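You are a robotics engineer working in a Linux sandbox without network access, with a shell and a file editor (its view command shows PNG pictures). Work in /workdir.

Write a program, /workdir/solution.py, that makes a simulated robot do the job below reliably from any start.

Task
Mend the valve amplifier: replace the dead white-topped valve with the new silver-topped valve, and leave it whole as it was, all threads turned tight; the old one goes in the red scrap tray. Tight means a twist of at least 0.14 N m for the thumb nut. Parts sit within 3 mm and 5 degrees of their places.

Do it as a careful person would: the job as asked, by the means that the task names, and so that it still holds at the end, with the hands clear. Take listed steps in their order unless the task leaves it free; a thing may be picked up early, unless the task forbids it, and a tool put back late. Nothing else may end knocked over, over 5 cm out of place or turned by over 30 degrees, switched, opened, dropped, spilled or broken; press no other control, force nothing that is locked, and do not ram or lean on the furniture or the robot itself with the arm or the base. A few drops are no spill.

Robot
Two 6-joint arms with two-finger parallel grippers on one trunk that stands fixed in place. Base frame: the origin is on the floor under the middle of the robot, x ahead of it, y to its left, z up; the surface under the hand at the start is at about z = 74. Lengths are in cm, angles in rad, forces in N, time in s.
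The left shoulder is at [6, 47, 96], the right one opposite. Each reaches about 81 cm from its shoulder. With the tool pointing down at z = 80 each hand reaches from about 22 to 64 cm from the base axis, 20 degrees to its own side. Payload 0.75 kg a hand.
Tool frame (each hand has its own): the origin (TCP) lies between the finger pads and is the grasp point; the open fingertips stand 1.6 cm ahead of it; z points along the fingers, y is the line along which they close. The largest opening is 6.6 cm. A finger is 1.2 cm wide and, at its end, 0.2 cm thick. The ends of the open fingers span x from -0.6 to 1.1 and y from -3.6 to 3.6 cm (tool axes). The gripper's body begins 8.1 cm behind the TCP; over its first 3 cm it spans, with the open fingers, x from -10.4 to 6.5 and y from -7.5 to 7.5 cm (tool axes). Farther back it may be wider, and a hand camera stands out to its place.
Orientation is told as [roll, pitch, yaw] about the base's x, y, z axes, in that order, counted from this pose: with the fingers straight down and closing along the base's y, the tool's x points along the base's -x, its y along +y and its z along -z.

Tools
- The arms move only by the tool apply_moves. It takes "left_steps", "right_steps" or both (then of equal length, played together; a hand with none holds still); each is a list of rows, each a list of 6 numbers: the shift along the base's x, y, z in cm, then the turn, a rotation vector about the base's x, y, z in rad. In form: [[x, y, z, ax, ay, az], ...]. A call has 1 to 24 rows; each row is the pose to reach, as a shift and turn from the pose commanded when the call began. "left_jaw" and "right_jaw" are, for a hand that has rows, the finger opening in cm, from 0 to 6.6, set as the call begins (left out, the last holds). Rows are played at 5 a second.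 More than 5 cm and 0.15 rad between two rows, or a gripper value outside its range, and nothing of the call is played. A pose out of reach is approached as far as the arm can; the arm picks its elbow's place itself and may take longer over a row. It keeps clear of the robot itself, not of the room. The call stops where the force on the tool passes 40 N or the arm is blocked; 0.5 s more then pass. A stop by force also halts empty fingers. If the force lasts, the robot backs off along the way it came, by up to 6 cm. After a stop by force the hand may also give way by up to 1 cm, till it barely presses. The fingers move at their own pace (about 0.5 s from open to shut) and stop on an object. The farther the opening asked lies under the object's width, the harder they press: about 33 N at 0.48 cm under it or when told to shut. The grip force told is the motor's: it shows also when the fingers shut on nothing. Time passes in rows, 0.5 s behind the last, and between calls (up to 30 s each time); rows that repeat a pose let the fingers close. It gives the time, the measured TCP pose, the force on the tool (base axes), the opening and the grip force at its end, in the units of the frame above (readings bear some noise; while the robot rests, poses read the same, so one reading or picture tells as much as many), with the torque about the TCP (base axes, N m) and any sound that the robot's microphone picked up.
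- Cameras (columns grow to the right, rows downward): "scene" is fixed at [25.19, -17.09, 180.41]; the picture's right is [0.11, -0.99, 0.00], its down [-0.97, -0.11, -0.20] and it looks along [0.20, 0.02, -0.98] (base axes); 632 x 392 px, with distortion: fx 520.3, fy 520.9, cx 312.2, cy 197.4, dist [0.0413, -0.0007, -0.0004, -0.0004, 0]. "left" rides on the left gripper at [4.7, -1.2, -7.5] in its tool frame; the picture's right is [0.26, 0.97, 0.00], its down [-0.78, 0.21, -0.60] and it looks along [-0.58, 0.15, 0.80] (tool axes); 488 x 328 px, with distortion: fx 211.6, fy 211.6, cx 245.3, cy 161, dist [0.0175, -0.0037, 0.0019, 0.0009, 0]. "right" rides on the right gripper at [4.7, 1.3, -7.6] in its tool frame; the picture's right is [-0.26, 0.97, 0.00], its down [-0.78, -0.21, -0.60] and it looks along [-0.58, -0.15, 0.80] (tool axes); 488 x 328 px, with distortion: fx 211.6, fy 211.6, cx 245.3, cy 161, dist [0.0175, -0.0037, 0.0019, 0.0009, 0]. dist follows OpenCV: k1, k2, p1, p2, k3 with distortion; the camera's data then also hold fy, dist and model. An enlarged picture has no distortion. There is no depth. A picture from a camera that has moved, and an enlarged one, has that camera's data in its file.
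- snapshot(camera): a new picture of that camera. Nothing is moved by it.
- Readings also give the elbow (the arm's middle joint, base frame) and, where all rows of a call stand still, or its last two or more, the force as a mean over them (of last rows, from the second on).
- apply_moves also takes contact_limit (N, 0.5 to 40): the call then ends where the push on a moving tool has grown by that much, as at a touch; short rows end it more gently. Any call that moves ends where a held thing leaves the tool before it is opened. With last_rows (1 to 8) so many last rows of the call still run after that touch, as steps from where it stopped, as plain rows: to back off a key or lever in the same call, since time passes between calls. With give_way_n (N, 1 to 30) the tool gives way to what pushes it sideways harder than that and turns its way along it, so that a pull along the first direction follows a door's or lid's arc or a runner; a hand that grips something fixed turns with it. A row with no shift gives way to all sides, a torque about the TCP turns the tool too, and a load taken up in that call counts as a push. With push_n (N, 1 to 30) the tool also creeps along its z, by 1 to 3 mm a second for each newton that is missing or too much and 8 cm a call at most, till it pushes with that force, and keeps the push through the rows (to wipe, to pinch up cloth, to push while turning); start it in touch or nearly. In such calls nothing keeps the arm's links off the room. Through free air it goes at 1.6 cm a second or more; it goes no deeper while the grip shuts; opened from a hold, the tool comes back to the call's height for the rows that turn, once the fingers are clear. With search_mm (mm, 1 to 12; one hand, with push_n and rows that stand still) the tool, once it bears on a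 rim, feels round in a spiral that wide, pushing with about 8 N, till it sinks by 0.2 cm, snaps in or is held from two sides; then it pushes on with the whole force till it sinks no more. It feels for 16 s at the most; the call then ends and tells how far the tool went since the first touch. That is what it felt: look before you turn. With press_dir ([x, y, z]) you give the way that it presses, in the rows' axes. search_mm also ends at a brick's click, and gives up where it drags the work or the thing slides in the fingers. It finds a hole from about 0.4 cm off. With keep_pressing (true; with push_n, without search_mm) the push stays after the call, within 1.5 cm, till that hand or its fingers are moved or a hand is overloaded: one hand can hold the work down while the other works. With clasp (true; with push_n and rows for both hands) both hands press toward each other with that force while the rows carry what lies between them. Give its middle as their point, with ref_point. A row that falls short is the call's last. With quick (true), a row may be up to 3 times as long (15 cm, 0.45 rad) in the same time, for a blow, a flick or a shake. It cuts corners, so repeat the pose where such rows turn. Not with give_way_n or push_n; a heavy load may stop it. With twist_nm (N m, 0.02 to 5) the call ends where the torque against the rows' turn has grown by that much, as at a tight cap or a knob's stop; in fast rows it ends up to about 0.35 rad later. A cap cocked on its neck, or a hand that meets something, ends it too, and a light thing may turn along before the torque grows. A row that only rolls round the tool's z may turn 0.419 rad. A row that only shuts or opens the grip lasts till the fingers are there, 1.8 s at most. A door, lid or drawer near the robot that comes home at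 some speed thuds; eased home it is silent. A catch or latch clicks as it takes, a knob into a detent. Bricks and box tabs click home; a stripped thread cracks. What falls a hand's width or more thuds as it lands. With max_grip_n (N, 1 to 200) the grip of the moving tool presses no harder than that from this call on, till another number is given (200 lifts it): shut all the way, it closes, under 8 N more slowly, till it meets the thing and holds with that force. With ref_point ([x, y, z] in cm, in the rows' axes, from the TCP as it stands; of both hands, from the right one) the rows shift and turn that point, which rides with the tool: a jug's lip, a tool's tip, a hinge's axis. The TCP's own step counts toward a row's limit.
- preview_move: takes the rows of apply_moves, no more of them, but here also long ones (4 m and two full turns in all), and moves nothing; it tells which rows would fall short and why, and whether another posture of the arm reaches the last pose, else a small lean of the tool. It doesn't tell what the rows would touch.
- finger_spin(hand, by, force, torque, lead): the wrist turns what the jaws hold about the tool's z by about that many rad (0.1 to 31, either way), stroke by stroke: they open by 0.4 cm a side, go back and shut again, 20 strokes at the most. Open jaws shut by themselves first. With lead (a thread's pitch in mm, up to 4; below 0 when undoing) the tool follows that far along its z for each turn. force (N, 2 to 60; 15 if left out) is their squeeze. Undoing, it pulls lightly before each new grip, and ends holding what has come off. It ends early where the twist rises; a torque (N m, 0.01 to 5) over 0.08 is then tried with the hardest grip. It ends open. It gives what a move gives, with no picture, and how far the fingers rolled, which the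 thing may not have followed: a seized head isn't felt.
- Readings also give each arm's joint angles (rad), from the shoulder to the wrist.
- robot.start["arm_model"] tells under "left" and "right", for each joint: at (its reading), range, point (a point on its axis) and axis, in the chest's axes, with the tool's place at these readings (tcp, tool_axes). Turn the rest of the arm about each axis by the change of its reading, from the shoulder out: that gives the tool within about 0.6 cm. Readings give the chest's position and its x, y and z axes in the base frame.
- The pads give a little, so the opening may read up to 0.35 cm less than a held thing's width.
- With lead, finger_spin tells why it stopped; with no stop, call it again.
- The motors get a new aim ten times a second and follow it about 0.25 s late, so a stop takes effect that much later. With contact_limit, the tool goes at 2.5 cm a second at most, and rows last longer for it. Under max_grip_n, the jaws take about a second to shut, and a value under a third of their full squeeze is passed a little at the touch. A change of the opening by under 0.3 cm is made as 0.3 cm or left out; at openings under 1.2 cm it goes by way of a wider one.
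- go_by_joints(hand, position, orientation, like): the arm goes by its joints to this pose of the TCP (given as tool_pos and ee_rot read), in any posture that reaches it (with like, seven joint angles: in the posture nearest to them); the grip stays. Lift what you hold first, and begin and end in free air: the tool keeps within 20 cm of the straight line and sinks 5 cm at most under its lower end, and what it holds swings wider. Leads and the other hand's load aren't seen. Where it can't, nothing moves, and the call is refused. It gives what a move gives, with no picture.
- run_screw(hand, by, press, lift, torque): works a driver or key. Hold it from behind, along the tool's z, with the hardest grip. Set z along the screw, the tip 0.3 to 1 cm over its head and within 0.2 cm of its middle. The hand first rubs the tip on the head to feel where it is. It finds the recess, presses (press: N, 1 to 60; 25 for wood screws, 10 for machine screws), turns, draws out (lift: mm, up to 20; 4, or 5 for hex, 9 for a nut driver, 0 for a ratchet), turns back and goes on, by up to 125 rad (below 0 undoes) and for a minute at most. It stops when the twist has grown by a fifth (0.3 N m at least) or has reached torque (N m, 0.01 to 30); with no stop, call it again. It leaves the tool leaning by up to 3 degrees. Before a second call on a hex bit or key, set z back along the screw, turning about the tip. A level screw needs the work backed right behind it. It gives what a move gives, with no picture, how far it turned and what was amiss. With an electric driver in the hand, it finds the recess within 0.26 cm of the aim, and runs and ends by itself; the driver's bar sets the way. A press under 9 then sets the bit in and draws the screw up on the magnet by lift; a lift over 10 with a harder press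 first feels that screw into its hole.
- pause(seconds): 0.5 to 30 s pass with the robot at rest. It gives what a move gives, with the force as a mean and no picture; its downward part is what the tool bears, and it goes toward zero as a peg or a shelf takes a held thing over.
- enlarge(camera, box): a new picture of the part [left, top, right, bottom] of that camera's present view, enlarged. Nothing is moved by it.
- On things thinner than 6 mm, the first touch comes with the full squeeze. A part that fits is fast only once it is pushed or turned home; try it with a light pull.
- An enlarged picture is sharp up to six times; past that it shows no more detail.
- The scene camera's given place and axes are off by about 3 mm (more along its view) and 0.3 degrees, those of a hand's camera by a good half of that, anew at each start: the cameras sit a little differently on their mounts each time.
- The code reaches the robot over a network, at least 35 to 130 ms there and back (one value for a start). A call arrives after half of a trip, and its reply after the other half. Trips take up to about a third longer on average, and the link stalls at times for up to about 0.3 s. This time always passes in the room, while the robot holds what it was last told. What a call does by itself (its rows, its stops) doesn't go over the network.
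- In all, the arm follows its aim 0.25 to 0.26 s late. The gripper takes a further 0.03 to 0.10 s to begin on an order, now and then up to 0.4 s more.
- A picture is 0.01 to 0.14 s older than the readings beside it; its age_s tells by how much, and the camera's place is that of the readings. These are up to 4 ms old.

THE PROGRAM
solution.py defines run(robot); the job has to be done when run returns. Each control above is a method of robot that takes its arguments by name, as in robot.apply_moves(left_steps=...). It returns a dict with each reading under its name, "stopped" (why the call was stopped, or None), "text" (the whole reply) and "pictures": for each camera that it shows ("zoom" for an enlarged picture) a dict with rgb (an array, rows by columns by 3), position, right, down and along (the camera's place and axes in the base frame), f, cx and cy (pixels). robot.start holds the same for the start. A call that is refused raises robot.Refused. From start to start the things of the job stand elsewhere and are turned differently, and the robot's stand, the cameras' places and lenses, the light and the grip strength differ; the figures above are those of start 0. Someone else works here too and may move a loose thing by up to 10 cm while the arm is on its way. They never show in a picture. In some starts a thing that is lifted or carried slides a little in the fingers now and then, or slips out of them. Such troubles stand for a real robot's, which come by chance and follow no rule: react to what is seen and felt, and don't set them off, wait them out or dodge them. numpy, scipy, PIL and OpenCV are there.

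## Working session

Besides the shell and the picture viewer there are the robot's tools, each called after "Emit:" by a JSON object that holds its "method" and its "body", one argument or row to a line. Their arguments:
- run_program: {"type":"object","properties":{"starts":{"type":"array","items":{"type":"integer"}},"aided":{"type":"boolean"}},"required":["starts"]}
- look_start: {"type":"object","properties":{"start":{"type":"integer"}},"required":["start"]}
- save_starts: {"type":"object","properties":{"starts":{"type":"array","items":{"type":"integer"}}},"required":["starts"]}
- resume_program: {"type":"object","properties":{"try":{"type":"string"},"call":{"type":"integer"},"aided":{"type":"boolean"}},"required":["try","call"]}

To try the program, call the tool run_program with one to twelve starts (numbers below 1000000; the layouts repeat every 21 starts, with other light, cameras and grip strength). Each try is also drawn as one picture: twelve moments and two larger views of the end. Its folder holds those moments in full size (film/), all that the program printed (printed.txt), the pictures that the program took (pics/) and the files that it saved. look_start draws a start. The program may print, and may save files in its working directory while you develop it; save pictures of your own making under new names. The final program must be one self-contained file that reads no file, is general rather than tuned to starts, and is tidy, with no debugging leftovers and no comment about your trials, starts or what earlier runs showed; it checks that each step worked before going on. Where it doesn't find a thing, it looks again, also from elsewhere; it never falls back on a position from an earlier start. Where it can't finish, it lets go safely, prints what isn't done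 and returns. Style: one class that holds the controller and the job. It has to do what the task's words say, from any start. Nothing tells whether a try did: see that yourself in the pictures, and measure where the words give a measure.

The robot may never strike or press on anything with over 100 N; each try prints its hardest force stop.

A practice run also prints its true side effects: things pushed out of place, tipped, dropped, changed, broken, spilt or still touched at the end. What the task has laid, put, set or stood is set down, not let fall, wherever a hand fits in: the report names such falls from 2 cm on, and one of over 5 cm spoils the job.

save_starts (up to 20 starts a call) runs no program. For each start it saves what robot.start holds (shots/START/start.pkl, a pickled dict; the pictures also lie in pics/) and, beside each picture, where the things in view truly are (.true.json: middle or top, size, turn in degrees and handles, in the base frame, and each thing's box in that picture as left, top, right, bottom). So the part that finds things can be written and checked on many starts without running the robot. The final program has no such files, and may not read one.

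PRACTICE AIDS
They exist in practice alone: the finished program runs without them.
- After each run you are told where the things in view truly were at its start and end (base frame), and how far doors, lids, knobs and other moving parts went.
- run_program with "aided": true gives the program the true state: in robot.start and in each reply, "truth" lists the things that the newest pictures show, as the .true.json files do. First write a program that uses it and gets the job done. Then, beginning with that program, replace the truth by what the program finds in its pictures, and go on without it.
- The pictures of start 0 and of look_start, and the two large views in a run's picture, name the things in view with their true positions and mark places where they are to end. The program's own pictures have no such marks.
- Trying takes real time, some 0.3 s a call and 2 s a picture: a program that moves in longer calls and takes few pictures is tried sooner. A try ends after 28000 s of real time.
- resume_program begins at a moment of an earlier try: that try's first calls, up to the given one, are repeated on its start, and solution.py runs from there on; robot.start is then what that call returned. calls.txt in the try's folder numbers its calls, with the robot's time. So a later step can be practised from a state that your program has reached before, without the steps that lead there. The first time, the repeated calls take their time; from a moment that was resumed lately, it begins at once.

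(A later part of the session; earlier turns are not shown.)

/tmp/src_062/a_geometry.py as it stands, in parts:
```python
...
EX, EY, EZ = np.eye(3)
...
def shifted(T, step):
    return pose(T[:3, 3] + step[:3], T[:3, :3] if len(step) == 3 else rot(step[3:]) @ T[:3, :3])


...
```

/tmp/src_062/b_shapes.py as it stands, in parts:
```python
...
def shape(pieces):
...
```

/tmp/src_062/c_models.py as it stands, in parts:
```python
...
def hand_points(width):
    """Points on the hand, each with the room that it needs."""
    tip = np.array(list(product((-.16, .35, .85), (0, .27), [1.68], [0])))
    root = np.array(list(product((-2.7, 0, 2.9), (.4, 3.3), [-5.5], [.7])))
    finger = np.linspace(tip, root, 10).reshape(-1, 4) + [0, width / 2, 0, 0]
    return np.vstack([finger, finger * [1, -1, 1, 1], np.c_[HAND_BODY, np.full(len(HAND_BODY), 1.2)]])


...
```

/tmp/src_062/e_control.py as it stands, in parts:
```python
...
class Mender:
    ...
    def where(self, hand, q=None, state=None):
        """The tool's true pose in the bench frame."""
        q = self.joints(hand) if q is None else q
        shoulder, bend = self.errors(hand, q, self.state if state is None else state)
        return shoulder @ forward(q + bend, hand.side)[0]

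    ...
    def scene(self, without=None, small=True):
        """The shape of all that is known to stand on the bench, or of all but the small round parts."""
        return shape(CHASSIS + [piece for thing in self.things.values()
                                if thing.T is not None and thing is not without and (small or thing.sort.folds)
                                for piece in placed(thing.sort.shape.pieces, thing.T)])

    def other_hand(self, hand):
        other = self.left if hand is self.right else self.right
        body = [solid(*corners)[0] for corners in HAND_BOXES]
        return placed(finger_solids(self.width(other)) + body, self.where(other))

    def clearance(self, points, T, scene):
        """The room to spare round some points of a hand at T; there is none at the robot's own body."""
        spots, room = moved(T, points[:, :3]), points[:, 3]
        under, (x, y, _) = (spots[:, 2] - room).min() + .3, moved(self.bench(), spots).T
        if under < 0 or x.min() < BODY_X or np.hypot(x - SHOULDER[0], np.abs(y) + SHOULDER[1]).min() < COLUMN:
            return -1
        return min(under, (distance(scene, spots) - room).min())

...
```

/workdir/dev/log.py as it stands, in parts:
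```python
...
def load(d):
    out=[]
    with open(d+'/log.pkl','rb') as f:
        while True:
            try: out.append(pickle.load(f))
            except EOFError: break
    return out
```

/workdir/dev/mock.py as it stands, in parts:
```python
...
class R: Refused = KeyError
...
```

Emit:
{"method": "run_program", "body": {
  "starts": [174,175,176,177,178,179,180,181,182,183,184,185]
}}

```text
start 174: the program ran to its end; ended at 1085 s after 803 calls; force stops 0; side effects: none; picture: runs/062_start174/film.png
truly, at the start (base frame, cm): valve cage middle [45.7, -5.0, 82.6], turned -90.0 degrees; silver-topped valve middle [61.4, -30.6, 75.5], turned 145.0 degrees; thumb nut middle [45.7, 2.8, 88.2], turned -90.0 degrees; thumb nut middle [45.7, -12.8, 88.2], turned -90.0 degrees; dead white-topped valve middle [45.7, -7.4, 81.1], turned -90.0 degrees; amp scrap top [46.0, 18.2, 74.4], turned -90.0 degrees; amplifier chassis middle [48.0, -5.0, 81.3], turned -90.0 degrees; red scrap tray middle [46.0, 18.2, 75.4], turned -90.0 degrees
truly, at the end (base frame, cm): valve cage middle [45.6, -5.1, 82.6], turned -90.0 degrees; thumb nut middle [45.6, 2.8, 88.2], turned 122.0 degrees; thumb nut middle [45.7, -12.8, 88.2], turned -2.0 degrees; dead white-topped valve middle [45.7, 17.7, 75.9], turned -179.0 degrees; amp scrap top [46.0, 18.2, 74.4], turned -90.0 degrees; pickup cover middle [51.5, 51.5, 74.9], turned -90.0 degrees; red scrap tray middle [46.0, 18.2, 75.4], turned -90.0 degrees; cream coil middle [47.5, 64.0, 74.6], turned -86.0 degrees
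The amplifier is mended.

start 175: the program ran to its end; ended at 1060 s after 785 calls; force stops 0; side effects: none; picture: runs/062_start175/film.png
truly, at the start (base frame, cm): valve cage middle [45.7, -10.0, 82.6], turned -90.0 degrees; silver-topped valve middle [45.7, -7.6, 81.1], turned -90.0 degrees; silver-topped valve middle [54.4, -34.1, 75.5], turned -67.0 degrees; thumb nut middle [45.7, -2.2, 88.2], turned -90.0 degrees; thumb nut middle [45.7, -17.8, 88.2], turned -90.0 degrees; dead white-topped valve middle [45.7, -12.4, 81.1], turned -90.0 degrees; amp scrap top [46.0, 13.2, 74.4], turned -90.0 degrees; red scrap tray middle [46.0, 13.2, 75.4], turned -90.0 degrees; amplifier chassis middle [48.0, -10.0, 81.3], turned -90.0 degrees
truly, at the end (base frame, cm): valve cage middle [45.4, -10.0, 82.6], turned -89.0 degrees; thumb nut middle [45.4, -2.3, 88.2], turned -54.0 degrees; thumb nut middle [45.6, -17.9, 88.2], turned -52.0 degrees; dead white-topped valve middle [45.5, 13.9, 75.9], turned -178.0 degrees; amp scrap top [46.0, 13.2, 74.4], turned -90.0 degrees; pickup cover middle [51.5, 46.5, 74.9], turned -90.0 degrees; cream coil middle [47.5, 59.0, 74.6], turned -86.0 degrees; red scrap tray middle [46.0, 13.2, 75.4], turned -90.0 degrees; black coil middle [54.0, 59.0, 74.6], turned -93.0 degrees
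The amplifier is mended.

start 176: the program ran to its end; ended at 1175 s after 863 calls; force stops 0; side effects: none; picture: runs/062_start176/film.png
truly, at the start (base frame, cm): valve cage middle [45.7, -10.0, 82.6], turned -90.0 degrees; silver-topped valve middle [45.7, -7.6, 81.1], turned -90.0 degrees; silver-topped valve middle [57.9, -35.2, 75.5], turned 28.0 degrees; thumb nut middle [45.7, -2.2, 88.2], turned -90.0 degrees; thumb nut middle [45.7, -17.8, 88.2], turned -90.0 degrees; dead white-topped valve middle [45.7, -12.4, 81.1], turned -90.0 degrees; amp scrap top [46.0, 13.2, 74.4], turned -90.0 degrees; red scrap tray middle [46.0, 13.2, 75.4], turned -90.0 degrees; amplifier chassis middle [48.0, -10.0, 81.3], turned -90.0 degrees
truly, at the end (base frame, cm): valve cage middle [45.5, -10.1, 82.6], turned -90.0 degrees; silver-topped valve middle [45.6, -7.6, 81.1], turned -90.0 degrees; thumb nut middle [45.6, -2.2, 88.2], turned 51.0 degrees; thumb nut middle [45.6, -17.8, 88.2], turned -47.0 degrees; dead white-topped valve middle [45.9, 11.7, 75.9], turned 1.0 degrees; amp scrap top [46.0, 13.2, 74.4], turned -90.0 degrees; pickup cover middle [51.5, 46.5, 74.9], turned -90.0 degrees; cream coil middle [47.5, 59.0, 74.6], turned -86.0 degrees; red scrap tray middle [46.0, 13.2, 75.4], turned -90.0 degrees; black coil middle [54.0, 59.0, 74.6], turned -93.0 degrees
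The amplifier is mended.

start 177: the program ran to its end; ended at 1000 s after 720 calls; force stops 1, the hardest at 40 N; side effects: none; picture: runs/062_start177/film.png
truly, at the start (base frame, cm): valve cage middle [45.7, -10.0, 82.6], turned -90.0 degrees; silver-topped valve middle [45.7, -7.6, 81.1], turned -90.0 degrees; silver-topped valve middle [51.1, -30.2, 75.5], turned -53.0 degrees; thumb nut middle [45.7, -2.2, 88.2], turned -90.0 degrees; thumb nut middle [45.7, -17.8, 88.2], turned -90.0 degrees; dead white-topped valve middle [45.7, -12.4, 81.1], turned -90.0 degrees; amp scrap top [46.0, 13.2, 74.4], turned -90.0 degrees; amplifier chassis middle [47.9, -10.0, 81.3], turned -90.0 degrees; red scrap tray middle [46.0, 13.2, 75.4], turned -90.0 degrees; amplifier leaflet middle [73.0, -19.1, 87.3], turned -90.0 degrees
truly, at the end (base frame, cm): valve retainer middle [45.7, -10.0, 85.1], turned -90.0 degrees; valve cage middle [27.8, 11.1, 78.9], turned -90.0 degrees; silver-topped valve middle [45.7, -7.6, 81.1], turned -90.0 degrees; silver-topped valve middle [45.7, -12.4, 81.1], turned -2.0 degrees; push-on cap middle [45.7, -4.4, 86.1], turned -72.0 degrees; push-on cap middle [45.7, -15.6, 86.1], turned -90.0 degrees; thumb nut middle [34.3, -25.6, 74.7], turned -149.0 degrees; thumb nut middle [34.3, -31.1, 74.7], turned -179.0 degrees; dead white-topped valve middle [45.7, 13.3, 75.9], turned -178.0 degrees; amp scrap top [46.0, 13.2, 74.4], turned -90.0 degrees; pickup cover middle [51.5, 46.5, 74.9], turned -90.0 degrees; cream coil middle [47.5, 59.0, 74.6], turned -86.0 degrees; red scrap tray middle [46.0, 13.2, 75.4], turned -90.0 degrees; black coil middle [54.0, 59.0, 74.6], turned -93.0 degrees
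Trouble: the right hand does not get to its place.
Trouble: the right hand does not get to its place.
Trouble: the right hand does not get to its place.
Trouble: the right hand does not get to its place.
Trouble: the right hand does not get to its place.
Trouble: the right arm was stopped (stopped in row 10 (right hand): the force on the tool passed its limit at 40 N (the readings are from after the stop); the commanded pose is now the measured one).
Trouble: the right hand does not get to its place.
Trouble: the right hand does not get to its place.
Trouble: the right hand does not get to its place.
Not done: put the cage back, tighten the right nut, tighten the left nut, put the dead valve in the tray.

start 178: the program ran to its end; ended at 1107 s after 833 calls; force stops 0; side effects: none; picture: runs/062_start178/film.png
truly, at the start (base frame, cm): valve cage middle [45.7, -5.0, 82.6], turned -90.0 degrees; silver-topped valve middle [45.7, -2.6, 81.1], turned -90.0 degrees; silver-topped valve middle [53.1, -35.3, 75.5], turned 24.0 degrees; thumb nut middle [45.7, 2.8, 88.2], turned -90.0 degrees; thumb nut middle [45.7, -12.8, 88.2], turned -90.0 degrees; dead white-topped valve middle [45.7, -7.4, 81.1], turned -90.0 degrees; amp scrap top [46.0, 18.2, 74.4], turned -90.0 degrees; amplifier chassis middle [48.0, -5.0, 81.3], turned -90.0 degrees; red scrap tray middle [46.0, 18.2, 75.4], turned -90.0 degrees
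truly, at the end (base frame, cm): valve cage middle [45.6, -5.0, 82.6], turned -90.0 degrees; thumb nut middle [45.7, 2.8, 88.2], turned 18.0 degrees; thumb nut middle [45.7, -12.8, 88.2], turned -45.0 degrees; dead white-topped valve middle [43.9, 18.1, 75.9], turned -179.0 degrees; amp scrap top [46.0, 18.2, 74.4], turned -90.0 degrees; pickup cover middle [51.5, 51.5, 74.9], turned -90.0 degrees; red scrap tray middle [46.0, 18.2, 75.4], turned -90.0 degrees; cream coil middle [47.5, 64.0, 74.6], turned -86.0 degrees
The amplifier is mended.

start 179: the program ran to its end; ended at 1175 s after 848 calls; force stops 0; side effects: none; picture: runs/062_start179/film.png
truly, at the start (base frame, cm): valve cage middle [45.7, -15.0, 82.6], turned -90.0 degrees; silver-topped valve middle [45.7, -12.6, 81.1], turned -90.0 degrees; silver-topped valve middle [57.2, -36.2, 75.5], turned 98.0 degrees; thumb nut middle [45.7, -7.2, 88.2], turned -90.0 degrees; thumb nut middle [45.7, -22.8, 88.2], turned -90.0 degrees; dead white-topped valve middle [45.7, -17.4, 81.1], turned -90.0 degrees; amp scrap top [46.0, 8.2, 74.4], turned -90.0 degrees; amplifier chassis middle [47.9, -15.0, 81.3], turned -90.0 degrees; red scrap tray middle [46.0, 8.2, 75.4], turned -90.0 degrees
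truly, at the end (base frame, cm): valve cage middle [45.6, -15.1, 82.6], turned -90.0 degrees; thumb nut middle [45.5, -7.3, 88.2], turned -7.0 degrees; thumb nut middle [45.6, -22.9, 88.2], turned -46.0 degrees; dead white-topped valve middle [45.5, 8.9, 75.9], turned -177.0 degrees; amp scrap top [46.0, 8.2, 74.4], turned -90.0 degrees; cream coil middle [47.5, 54.0, 74.6], turned -86.0 degrees; amplifier chassis middle [47.8, -15.0, 81.3], turned -90.0 degrees
Trouble: the new valve is not where it was.
The amplifier is mended.

start 180: the program ran to its end; ended at 1179 s after 923 calls; force stops 0; side effects: none; picture: runs/062_start180/film.png
truly, at the start (base frame, cm): valve cage middle [45.7, -5.0, 82.6], turned -90.0 degrees; silver-topped valve middle [45.7, -2.6, 81.1], turned -90.0 degrees; silver-topped valve middle [32.3, 1.4, 75.5], turned -62.0 degrees; thumb nut middle [45.7, 2.8, 88.2], turned -90.0 degrees; thumb nut middle [45.7, -12.8, 88.2], turned -90.0 degrees; dead white-topped valve middle [45.7, -7.4, 81.1], turned -90.0 degrees; amp scrap top [46.0, 18.2, 74.4], turned -90.0 degrees; red scrap tray middle [46.0, 18.2, 75.4], turned -90.0 degrees; amplifier chassis middle [47.9, -5.0, 81.3], turned -90.0 degrees
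truly, at the end (base frame, cm): valve cage middle [45.7, -4.9, 82.6], turned -90.0 degrees; silver-topped valve middle [45.7, -7.4, 81.1], turned 44.0 degrees; thumb nut middle [45.7, 2.8, 88.2], turned 110.0 degrees; thumb nut middle [45.7, -12.8, 88.2], turned -48.0 degrees; dead white-topped valve middle [45.7, 18.8, 75.9], turned -179.0 degrees; amp scrap top [46.0, 18.2, 74.4], turned -90.0 degrees; pickup cover middle [51.5, 51.5, 74.9], turned -90.0 degrees; red scrap tray middle [46.0, 18.2, 75.4], turned -90.0 degrees; cream coil middle [47.5, 64.0, 74.6], turned -86.0 degrees
Trouble: the left hand does not get to its place.
Trouble: the retainer is not where it was.
Trouble: the retainer is not where it was.
The amplifier is mended.

start 181: the program ran to its end; ended at 1008 s after 779 calls; force stops 0; side effects: none; picture: runs/062_start181/film.png
truly, at the start (base frame, cm): valve cage middle [45.7, -15.0, 82.6], turned -90.0 degrees; silver-topped valve middle [45.7, -12.6, 81.1], turned -90.0 degrees; silver-topped valve middle [53.3, -35.6, 75.5], turned -55.0 degrees; thumb nut middle [45.7, -7.2, 88.2], turned -90.0 degrees; thumb nut middle [45.7, -22.8, 88.2], turned -90.0 degrees; dead white-topped valve middle [45.7, -17.4, 81.1], turned -90.0 degrees; amp scrap top [46.0, 8.2, 74.4], turned -90.0 degrees; red scrap tray middle [46.0, 8.2, 75.4], turned -90.0 degrees; amplifier chassis middle [47.9, -15.0, 81.3], turned -90.0 degrees
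truly, at the end (base frame, cm): valve cage middle [45.4, -15.1, 82.6], turned -90.0 degrees; silver-topped valve middle [45.5, -12.7, 81.1], turned -90.0 degrees; thumb nut middle [45.5, -7.3, 88.2], turned 5.0 degrees; thumb nut middle [45.5, -22.9, 88.2], turned -45.0 degrees; dead white-topped valve middle [45.6, 9.5, 75.9], turned -178.0 degrees; amp scrap top [46.0, 8.2, 74.4], turned -90.0 degrees; pickup cover middle [51.5, 41.5, 74.9], turned -90.0 degrees; cream coil middle [47.5, 54.0, 74.6], turned -86.0 degrees; black coil middle [54.0, 54.0, 74.6], turned -93.0 degrees; amplifier chassis middle [47.7, -15.1, 81.3], turned -90.0 degrees
The amplifier is mended.

start 182: the program ran to its end; ended at 2 s after 2 calls; force stops 0; side effects: none; picture: runs/062_start182/film.png
truly, at the start (base frame, cm): valve cage middle [45.7, -5.0, 82.6], turned -90.0 degrees; silver-topped valve middle [45.7, -2.6, 81.1], turned -90.0 degrees; silver-topped valve middle [57.2, -26.1, 75.5], turned -81.0 degrees; thumb nut middle [45.7, 2.8, 88.2], turned -90.0 degrees; thumb nut middle [45.7, -12.8, 88.2], turned -90.0 degrees; dead white-topped valve middle [45.7, -7.4, 81.1], turned -90.0 degrees; amp scrap top [46.0, 18.2, 74.4], turned -90.0 degrees; amplifier chassis middle [47.9, -5.0, 81.3], turned -90.0 degrees; red scrap tray middle [46.0, 18.2, 75.4], turned -90.0 degrees
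truly, at the end (base frame, cm): valve cage middle [45.7, -5.0, 82.6], turned -90.0 degrees; silver-topped valve middle [45.7, -2.6, 81.1], turned -90.0 degrees; silver-topped valve middle [57.2, -26.1, 75.5], turned -81.0 degrees; thumb nut middle [45.7, 2.8, 88.2], turned -90.0 degrees; thumb nut middle [45.7, -12.8, 88.2], turned -90.0 degrees; dead white-topped valve middle [45.7, -7.4, 81.1], turned -90.0 degrees; amp scrap top [46.0, 18.2, 74.4], turned -90.0 degrees; amplifier chassis middle [47.9, -5.0, 81.3], turned -90.0 degrees; red scrap tray middle [46.0, 18.2, 75.4], turned -90.0 degrees
Trouble: the left arm has no free way.
Trouble: the left arm has no free way.
Trouble: the left arm has no free way.
Trouble: the left arm has no free way.
Trouble: the left arm has no free way.
Trouble: the left arm has no free way.
Trouble: the left arm has no free way.
Trouble: the left arm has no free way.
Trouble: the left arm has no free way.
Trouble: the right arm has no free way.
Trouble: the right arm has no free way.
Trouble: the right arm has no free way.
Trouble: the right arm has no free way.
Trouble: the right arm has no free way.
Trouble: the right arm has no free way.
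Trouble: the right arm has no free way.
Trouble: the right arm has no free way.
Trouble: the right arm has no free way.
Trouble: the left arm has no free way.
Trouble: the left arm has no free way.
Trouble: the left arm has no free way.
Trouble: the left arm has no free way.
Trouble: the left arm has no free way.
Trouble: the left arm has no free way.
Trouble: the left arm has no free way.
Trouble: the left arm has no free way.
Trouble: the left arm has no free way.
Not done: find the things, stand the new valve up, undo the right nut, undo the left nut, lift the cage off, pull the right cap, pull the left cap, lift the retainer off, find the dead valve, take the dead valve out, plug the new valve in, put the retainer back, push the left cap on, push the right cap on, put the cage back, tighten the right nut, tighten the left nut, put the dead valve in the tray.

start 183: the program ran to its end; ended at 1087 s after 812 calls; force stops 0; side effects: none; picture: runs/062_start183/film.png
truly, at the start (base frame, cm): valve cage middle [50.7, -15.0, 82.6], turned -90.0 degrees; silver-topped valve middle [50.7, -12.6, 81.1], turned -90.0 degrees; silver-topped valve middle [56.6, -41.4, 75.5], turned -109.0 degrees; thumb nut middle [50.7, -7.2, 88.2], turned -90.0 degrees; thumb nut middle [50.7, -22.8, 88.2], turned -90.0 degrees; dead white-topped valve middle [50.7, -17.4, 81.1], turned -90.0 degrees; amp scrap top [51.0, 8.2, 74.4], turned -90.0 degrees; amplifier chassis middle [53.0, -15.0, 81.3], turned -90.0 degrees; red scrap tray middle [51.0, 8.2, 75.4], turned -90.0 degrees
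truly, at the end (base frame, cm): valve cage middle [50.6, -15.0, 82.6], turned -90.0 degrees; silver-topped valve middle [50.6, -17.4, 81.1], turned -1.0 degrees; thumb nut middle [50.6, -7.2, 88.2], turned 47.0 degrees; thumb nut middle [50.6, -22.8, 88.2], turned -4.0 degrees; dead white-topped valve middle [50.0, 9.5, 75.9], turned -178.0 degrees; amp scrap top [50.5, 8.3, 74.4], turned -88.0 degrees; cream coil middle [52.5, 54.0, 74.6], turned -86.0 degrees; pickup cover middle [56.5, 41.5, 74.9], turned -90.0 degrees
The amplifier is mended.

start 184: the program ran to its end; ended at 1166 s after 883 calls; force stops 0; side effects: none; picture: runs/062_start184/film.png
truly, at the start (base frame, cm): valve cage middle [45.7, -5.0, 82.6], turned -90.0 degrees; silver-topped valve middle [37.1, -33.7, 75.5], turned -41.0 degrees; thumb nut middle [45.7, 2.8, 88.2], turned -90.0 degrees; thumb nut middle [45.7, -12.8, 88.2], turned -90.0 degrees; dead white-topped valve middle [45.7, -7.4, 81.1], turned -90.0 degrees; amp scrap top [46.0, 18.2, 74.4], turned -90.0 degrees; red scrap tray middle [46.0, 18.2, 75.4], turned -90.0 degrees; amplifier chassis middle [47.9, -5.0, 81.3], turned -90.0 degrees
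truly, at the end (base frame, cm): valve cage middle [45.7, -5.0, 82.6], turned -90.0 degrees; thumb nut middle [45.7, 2.8, 88.2], turned 120.0 degrees; thumb nut middle [45.7, -12.8, 88.2], turned 32.0 degrees; dead white-topped valve middle [43.6, 18.0, 75.9], turned 177.0 degrees; amp scrap top [46.0, 18.2, 74.4], turned -90.0 degrees; pickup cover middle [51.5, 51.5, 74.9], turned -90.0 degrees; red scrap tray middle [46.0, 18.2, 75.4], turned -90.0 degrees; cream coil middle [47.5, 64.0, 74.6], turned -86.0 degrees
Trouble: the right arm was stopped (stopped in row 7 (right hand): the held thing left the tool; the commanded pose is now the measured one).
Trouble: the right valve is not where it was.
Trouble: the right nut is not where it was.
Trouble: the left hand does not get to its place.
The amplifier is mended.

start 185: the program ran to its end; ended at 1054 s after 769 calls; force stops 0; side effects: none; picture: runs/062_start185/film.png
truly, at the start (base frame, cm): valve cage middle [45.7, -15.0, 82.6], turned -90.0 degrees; silver-topped valve middle [45.7, -12.6, 81.1], turned -90.0 degrees; silver-topped valve middle [54.9, -38.3, 75.5], turned 155.0 degrees; thumb nut middle [45.7, -7.2, 88.2], turned -90.0 degrees; thumb nut middle [45.7, -22.8, 88.2], turned -90.0 degrees; dead white-topped valve middle [45.7, -17.4, 81.1], turned -90.0 degrees; amp scrap top [46.0, 8.2, 74.4], turned -90.0 degrees; red scrap tray middle [46.0, 8.2, 75.4], turned -90.0 degrees; amplifier chassis middle [48.0, -15.0, 81.3], turned -90.0 degrees
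truly, at the end (base frame, cm): valve cage middle [45.7, -14.9, 82.6], turned -90.0 degrees; thumb nut middle [45.6, -7.2, 88.2], turned -4.0 degrees; thumb nut middle [45.7, -22.8, 88.2], turned -3.0 degrees; dead white-topped valve middle [45.8, 8.1, 75.9], turned -177.0 degrees; amp scrap top [46.0, 8.2, 74.4], turned -90.0 degrees; pickup cover middle [51.5, 41.5, 74.9], turned -90.0 degrees; amplifier chassis middle [47.9, -15.0, 81.3], turned -90.0 degrees
The amplifier is mended.
```

```bash
cd /workdir; cat runs/062_start182/calls.txt | cut -c1-400; ls runs/062_start182 runs/062_start182/pics; cat /tmp/f4.out; cat dev/calls.py; cat dev/mock.py
```

```text
1 0.8 s go_by_joints
2 1.6 s go_by_joints
runs/062_start182:
calls.txt
film
film.png
pics
printed.txt
solution.py

runs/062_start182/pics:
000_left.json
000_left.png
000_right.json
000_right.png
000_scene.json
000_scene.png
STEP 15 ok 24 of 24 shoved 3 relaid 23
STEP 16 ok 23 of 24 shoved 7 relaid 20
    16 12 start126 left nut at [ 1.3 14.8  0.7] tilt 0.0 bench [ 46. -15.] 143s inf; inf; FAIL the left nut cannot be reached
import pickle,sys,numpy as np
np.set_printoptions(precision=3,suppress=True,linewidth=200)
run,a,b,h=sys.argv[1],int(sys.argv[2]),int(sys.argv[3]),sys.argv[4]
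f=open(f'/workdir/runs/{run}/log.pkl','rb')
while True:
    try: n,name,k,r=pickle.load(f)
    except Exception: break
    if a<=n<=b and name in('apply_moves','go_by_joints'): print(n,name[0],len(k.get(h+'_steps',[])),k.get(h+'_jaw'),np.delete(r[h+'_joint angles'],2),r[h+'_tool_pos'],r[h+'_contact_force'],r[h+'_grip_width'],r[h+'_gripper_force'],r[h+'_torque'][2],r.get('heard') or '')
import sys, pickle, json; sys.path.insert(0, '/workdir/dev')
from job import *
np.set_printoptions(precision=2, suppress=True, linewidth=200)
class R: Refused = KeyError
def mock(start):
    r = R(); r.start = pickle.load(open(f'/workdir/shots/{start}/start.pkl', 'rb')); m = Mender(r)
    t = json.load(open(f'/workdir/shots/{start}/pics/000_scene.true.json')); t = t if isinstance(t, list) else t['things']
    y0 = {0:-15,11:-15,13:-15,17:-15,18:-15,15:-15,19:-15,1:-10,7:-10,8:-10,9:-10}.get(start, -5)
    m.state[42:44] = 50.7 if start in (15, 19) else 45.65, y0
    m.things['block'].T = pose([-.25, -22, 0]); m.things['tray'].T = pose([.3, 23.2, 0])
    return m
VALVES = {0:(46,-29.9,0),1:(33.6,-22.6,-119),2:(35,-31.5,102),3:(37.1,-30.9,-127),4:(54.2,-25.2,33),5:(58.5,-30.5,99),6:(61.4,-30.6,145),7:(54.4,-34.1,-67),8:(57.9,-35.2,28),9:(51.1,-30.2,-52),10:(53.1,-35.3,24),11:(57.2,-36.2,98),12:(32.3,1.4,-62),13:(53.4,-35.6,-55),14:(57.2,-26,-81),15:(56.6,-41.4,-109),16:(37.1,-33.7,-41),17:(54.9,-38.3,155),18:(30.9,-18.3,175),19:(35.5,-33.9,104)}
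def lying(m, x, y, yaw):
    T = turned(np.radians(yaw)) @ VALVE.rests[0]
    return shifted(T, (moved(inv(m.bench()), [x, y, 74]) - moved(T, 2.85 * EZ)) * [1, 1, 0])
def state(run, k):
    import devjob
    class U(pickle.Unpickler):
        def find_class(s, m, n): return super().find_class('devjob' if 'run_path' in m else m, n)
    m = Mender.__new__(Mender); m.__dict__.update(U(open(f'/workdir/runs/{run}/state_{k}.pkl', 'rb')).load()); m.robot = R()
    sorts = {k.name: k for k in (NUT, CAP, CAGE, RETAINER, VALVE, BLOCK, TRAY)}
    for t in m.things.values(): t.sort = sorts[t.sort.name]; t.__dict__.setdefault('unrest', .04)
    for h in m.hands: h.__dict__.setdefault('balked', [])
    return m
```

Emit:
{"method": "save_starts", "body": {
  "starts": [182]
}}

```text
shots/182: start.pkl, pics/000_scene.true.json, pics/000_right.true.json, pics/000_left.true.json
```

View /workdir/runs/062_start177/film.png

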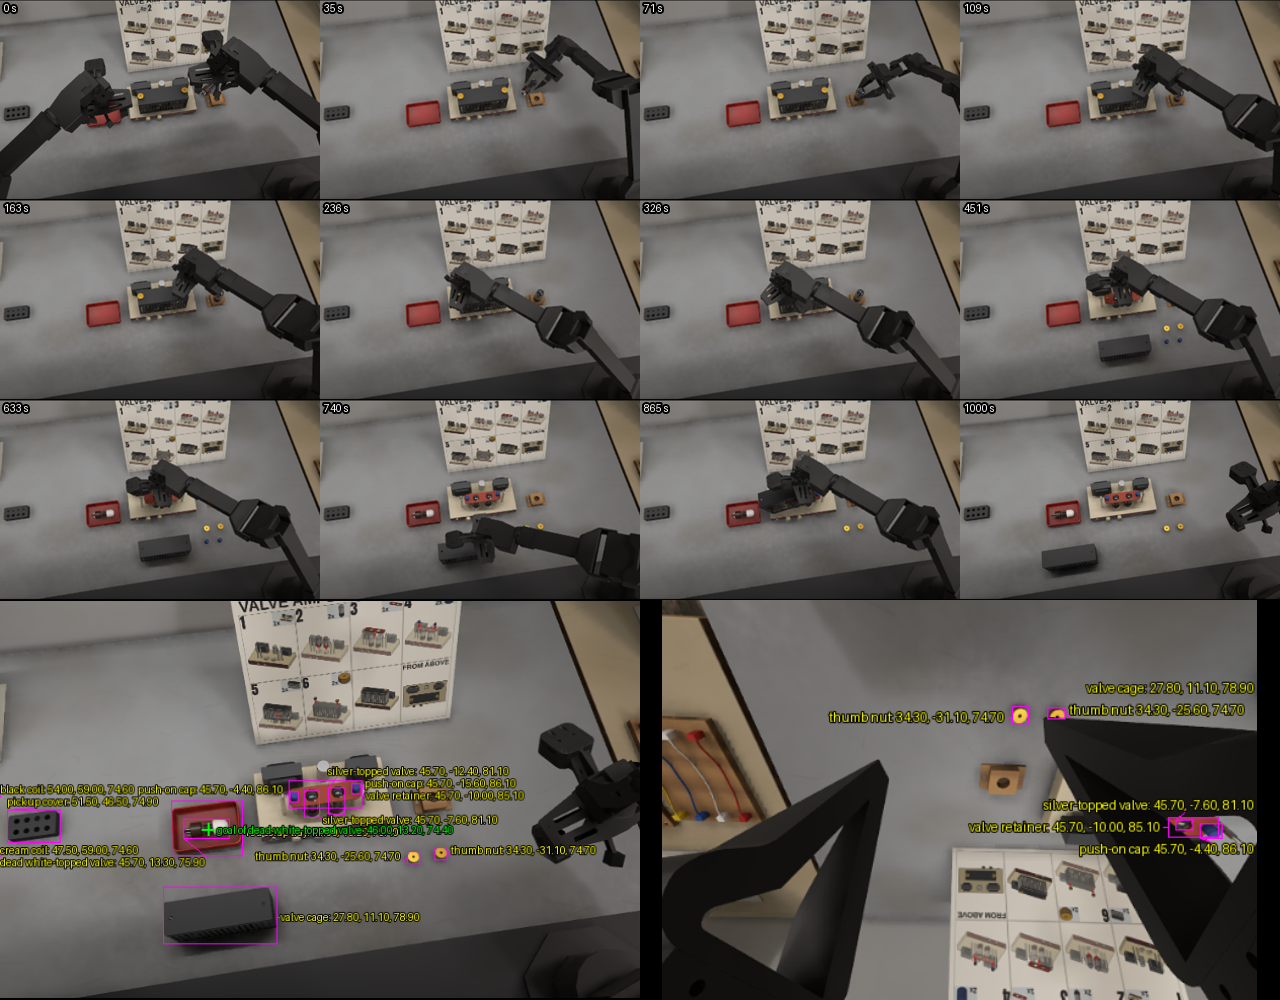

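```bash
cd /workdir; awk 'NR>=520 && NR<=720' runs/062_start177/calls.txt | cut -c1-60 | awk '{printf "%s:%s:%s ", $1,$2,substr($4,1,3)} END{print ""}'; ls runs/062_start177/pics | tail -30 | tr '\n' ' '; python3 - <<'EOF'
import sys; sys.path.insert(0,'/workdir/dev')
from mock import *
r = R(); r.start = pickle.load(open('/workdir/shots/182/start.pkl', 'rb')); m = Mender(r)
for k in ('left_tool_pos','right_tool_pos','left_ee_rot','right_ee_rot','left_joint angles','right_joint angles','chest position'): print(k, r.start[k])
for h in m.hands:
    pts = hand_points(6.6); sc = shape(m.scene().pieces + m.other_hand(h)); T = m.where(h)
    print(h.name, T[:3,3], [round(m.clearance(pts, shifted(T, z*EZ), sc),2) for z in (0,2,4,8)], m.clearance(pts, T, m.scene()))
EOF
```

```text
520:726.4:app 521:727.8:app 522:729.2:app 523:729.4:enl 524:731.4:app 525:732.4:app 526:733.7:app 527:733.9:enl 528:734.0:enl 529:737.3:app 530:737.4:enl 531:737.5:enl 532:739.7:app 533:741.6:app 534:742.4:app 535:743.2:app 536:744.8:app 537:746.4:app 538:747.4:app 539:750.4:app 540:750.5:enl 541:750.6:enl 542:752.1:app 543:754.8:app 544:757.6:app 545:757.7:enl 546:757.8:enl 547:759.9:app 548:762.5:app 549:764.0:app 550:766.4:app 551:767.9:app 552:770.3:app 553:771.6:app 554:773.8:app 555:774.8:app 556:775.6:app 557:776.9:app 558:778.4:app 559:778.5:enl 560:778.6:enl 561:780.0:app 562:782.6:app 563:784.7:app 564:784.8:enl 565:784.9:enl 566:786.8:app 567:788.8:app 568:789.8:app 569:791.9:app 570:793.1:app 571:795.1:app 572:796.2:app 573:798.2:app 574:799.0:app 575:799.9:app 576:801.1:app 577:802.8:app 578:802.9:enl 579:803.0:enl 580:804.5:app 581:807.1:app 582:809.0:app 583:809.1:enl 584:809.2:enl 585:810.9:app 586:812.7:app 587:813.7:app 588:815.6:app 589:816.6:app 590:818.4:app 591:819.5:app 592:821.3:app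 593:822.1:app 594:823.0:app 595:824.2:app 596:825.9:app 597:826.0:enl 598:826.1:enl 599:827.7:app 600:830.3:app 601:832.2:app 602:832.3:enl 603:832.5:enl 604:834.1:app 605:836.0:app 606:837.1:app 607:838.9:app 608:840.0:app 609:841.8:app 610:842.8:app 611:844.7:app 612:845.5:app 613:846.3:app 614:847.5:app 615:849.2:app 616:849.3:enl 617:849.4:enl 618:850.9:app 619:853.5:app 620:855.3:app 621:855.5:enl 622:855.6:enl 623:857.2:app 624:859.0:app 625:860.1:app 626:861.9:app 627:862.9:app 628:864.8:app 629:865.9:app 630:867.8:app 631:868.6:app 632:869.4:app 633:870.9:app 634:876.5:app 635:878.5:app 636:878.6:enl 637:878.7:enl 638:880.3:app 639:883.2:app 640:886.0:app 641:886.1:enl 642:886.3:enl 643:888.9:app 644:891.6:app 645:892.5:go_ 646:893.7:app 647:894.5:go_ 648:900.1:app 649:901.7:app 650:901.8:enl 651:902.0:enl 652:903.5:app 653:906.2:app 654:907.8:app 655:907.9:enl 656:908.0:enl 657:909.8:app 658:911.4:app 659:912.4:app 660:914.0:app 661:915.1:app 662:916.7:app 663:917.8:app 664:919.4:app 665:920.2:app 666:921.1:app 667:922.5:app 668:928.1:app 669:930.1:app 670:930.2:enl 671:930.4:enl 672:932.6:app 673:935.4:app 674:937.5:app 675:937.6:enl 676:937.7:enl 677:940.0:app 678:941.8:app 679:942.8:app 680:944.7:app 681:945.7:app 682:947.5:app 683:948.6:app 684:950.4:app 685:951.4:app 686:952.2:app 687:953.7:app 688:959.3:app 689:961.3:app 690:961.4:enl 691:961.5:enl 692:963.1:app 693:965.7:app 694:967.2:app 695:967.3:enl 696:967.4:enl 697:968.8:app 698:970.3:app 699:971.1:app 700:972.5:app 701:973.4:app 702:974.8:app 703:975.8:app 704:977.2:app 705:978.0:app 706:978.9:app 707:980.4:app 708:985.5:app 709:985.6:enl 710:987.3:app 711:988.5:app 712:989.4:app 713:990.2:app 714:991.0:app 715:992.0:app 716:993.7:app 717:993.8:enl 718:993.9:enl 719:999.2:app 720:1000.1:app 
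704_zoom.json 704_zoom.png 705_zoom.json 705_zoom.png 709_zoom.json 709_zoom.png 710_zoom.json 710_zoom.png 725_zoom.json 725_zoom.png 726_zoom.json 726_zoom.png 730_zoom.json 730_zoom.png 731_zoom.json 731_zoom.png 746_zoom.json 746_zoom.png 747_zoom.json 747_zoom.png 751_zoom.json 751_zoom.png 752_zoom.json 752_zoom.png 765_zoom.json 765_zoom.png 773_zoom.json 773_zoom.png 774_zoom.json 774_zoom.png left_tool_pos [27.45, 8.99, 110.11]
right_tool_pos [27.57, -8.56, 110.29]
left_ee_rot [0.014, 0.007, -0.005]
right_ee_rot [-0.012, 0.007, 0.004]
left_joint angles [1.058, 0.312, 0.0, 1.011, 0.0, 1.836, 1.051]
right_joint angles [1.059, 0.333, 0.0, 0.972, 0.002, 1.85, 1.054]
chest position [-0.01, 0.01, 96.02]
right [27.56 -8.51 36.33] [np.float64(0.98), np.float64(1.0), np.float64(1.01), np.float64(2.42)] 23.271222688245622
left [27.39  9.01 36.12] [np.float64(0.99), np.float64(0.97), np.float64(0.99), np.float64(2.46)] 23.04871336792214
```

View /workdir/runs/062_start182/pics/000_scene.png

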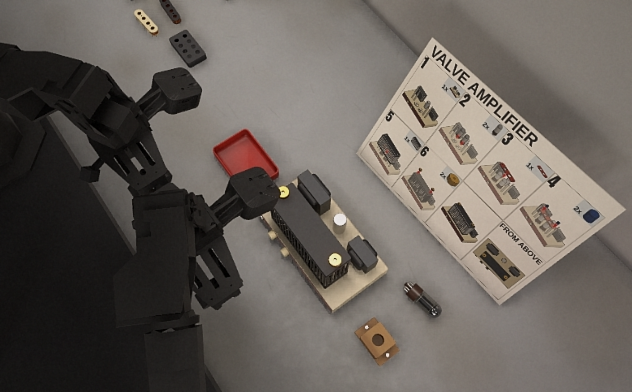

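```bash
cd /workdir; ls runs/062_start177/pics/*.png | tail -44 | xargs -n1 basename | tr '\n' ' '; python3 - <<'EOF'
import glob, json, cv2, numpy as np
np.set_printoptions(precision=2, suppress=True)
fs = sorted(glob.glob('/workdir/runs/062_start177/pics/*_zoom.png'))[-44:]
ims = []
for f in fs[:16]:
    j = json.load(open(f.replace('.png', '.json'))); print(f[-12:], np.array(j['position']), np.array(j['along']))
    im = cv2.resize(cv2.imread(f), (400, 269)); cv2.putText(im, f[-12:-9], (5, 20), 0, .7, (0, 255, 0), 2); ims.append(im)
cv2.imwrite('/tmp/m.png', np.vstack([np.hstack(ims[i:i+4]) for i in range(0, 16, 4)]))
EOF
```

```text
573_zoom.png 577_zoom.png 578_zoom.png 580_zoom.png 581_zoom.png 591_zoom.png 592_zoom.png 596_zoom.png 597_zoom.png 610_zoom.png 611_zoom.png 616_zoom.png 617_zoom.png 630_zoom.png 631_zoom.png 635_zoom.png 636_zoom.png 650_zoom.png 651_zoom.png 655_zoom.png 656_zoom.png 669_zoom.png 670_zoom.png 674_zoom.png 675_zoom.png 690_zoom.png 691_zoom.png 695_zoom.png 696_zoom.png 704_zoom.png 705_zoom.png 709_zoom.png 710_zoom.png 725_zoom.png 726_zoom.png 730_zoom.png 731_zoom.png 746_zoom.png 747_zoom.png 751_zoom.png 752_zoom.png 765_zoom.png 773_zoom.png 774_zoom.png 573_zoom.png [ 44.68 -20.15  94.88] [ 0.15  0.55 -0.82]
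577_zoom.png [ 44.37 -20.14  98.5 ] [ 0.14  0.55 -0.82]
578_zoom.png [ 44.38 -20.13  98.52] [ 0.15  0.55 -0.82]
580_zoom.png [ 27.45 -12.4   94.94] [ 0.16  0.55 -0.82]
581_zoom.png [ 27.45 -12.4   94.94] [ 0.16  0.55 -0.82]
591_zoom.png [ 44.74 -14.62 106.03] [ 0.15  0.52 -0.84]
592_zoom.png [ 44.74 -14.62 106.04] [ 0.16  0.52 -0.84]
596_zoom.png [ 44.28 -13.99  98.34] [ 0.19  0.58 -0.79]
597_zoom.png [ 44.28 -13.99  98.32] [ 0.19  0.58 -0.79]
610_zoom.png [ 44.63 -14.78 105.68] [ 0.15  0.53 -0.84]
611_zoom.png [ 44.63 -14.77 105.68] [ 0.15  0.53 -0.84]
616_zoom.png [ 44.44 -14.82  97.36] [ 0.17  0.55 -0.82]
617_zoom.png [ 44.44 -14.82  97.36] [ 0.17  0.55 -0.82]
630_zoom.png [ 44.46 -14.72 105.62] [ 0.15  0.52 -0.84]
631_zoom.png [ 44.46 -14.72 105.62] [ 0.15  0.52 -0.84]
635_zoom.png [ 44.6  -14.76  96.94] [ 0.17  0.55 -0.82]
```

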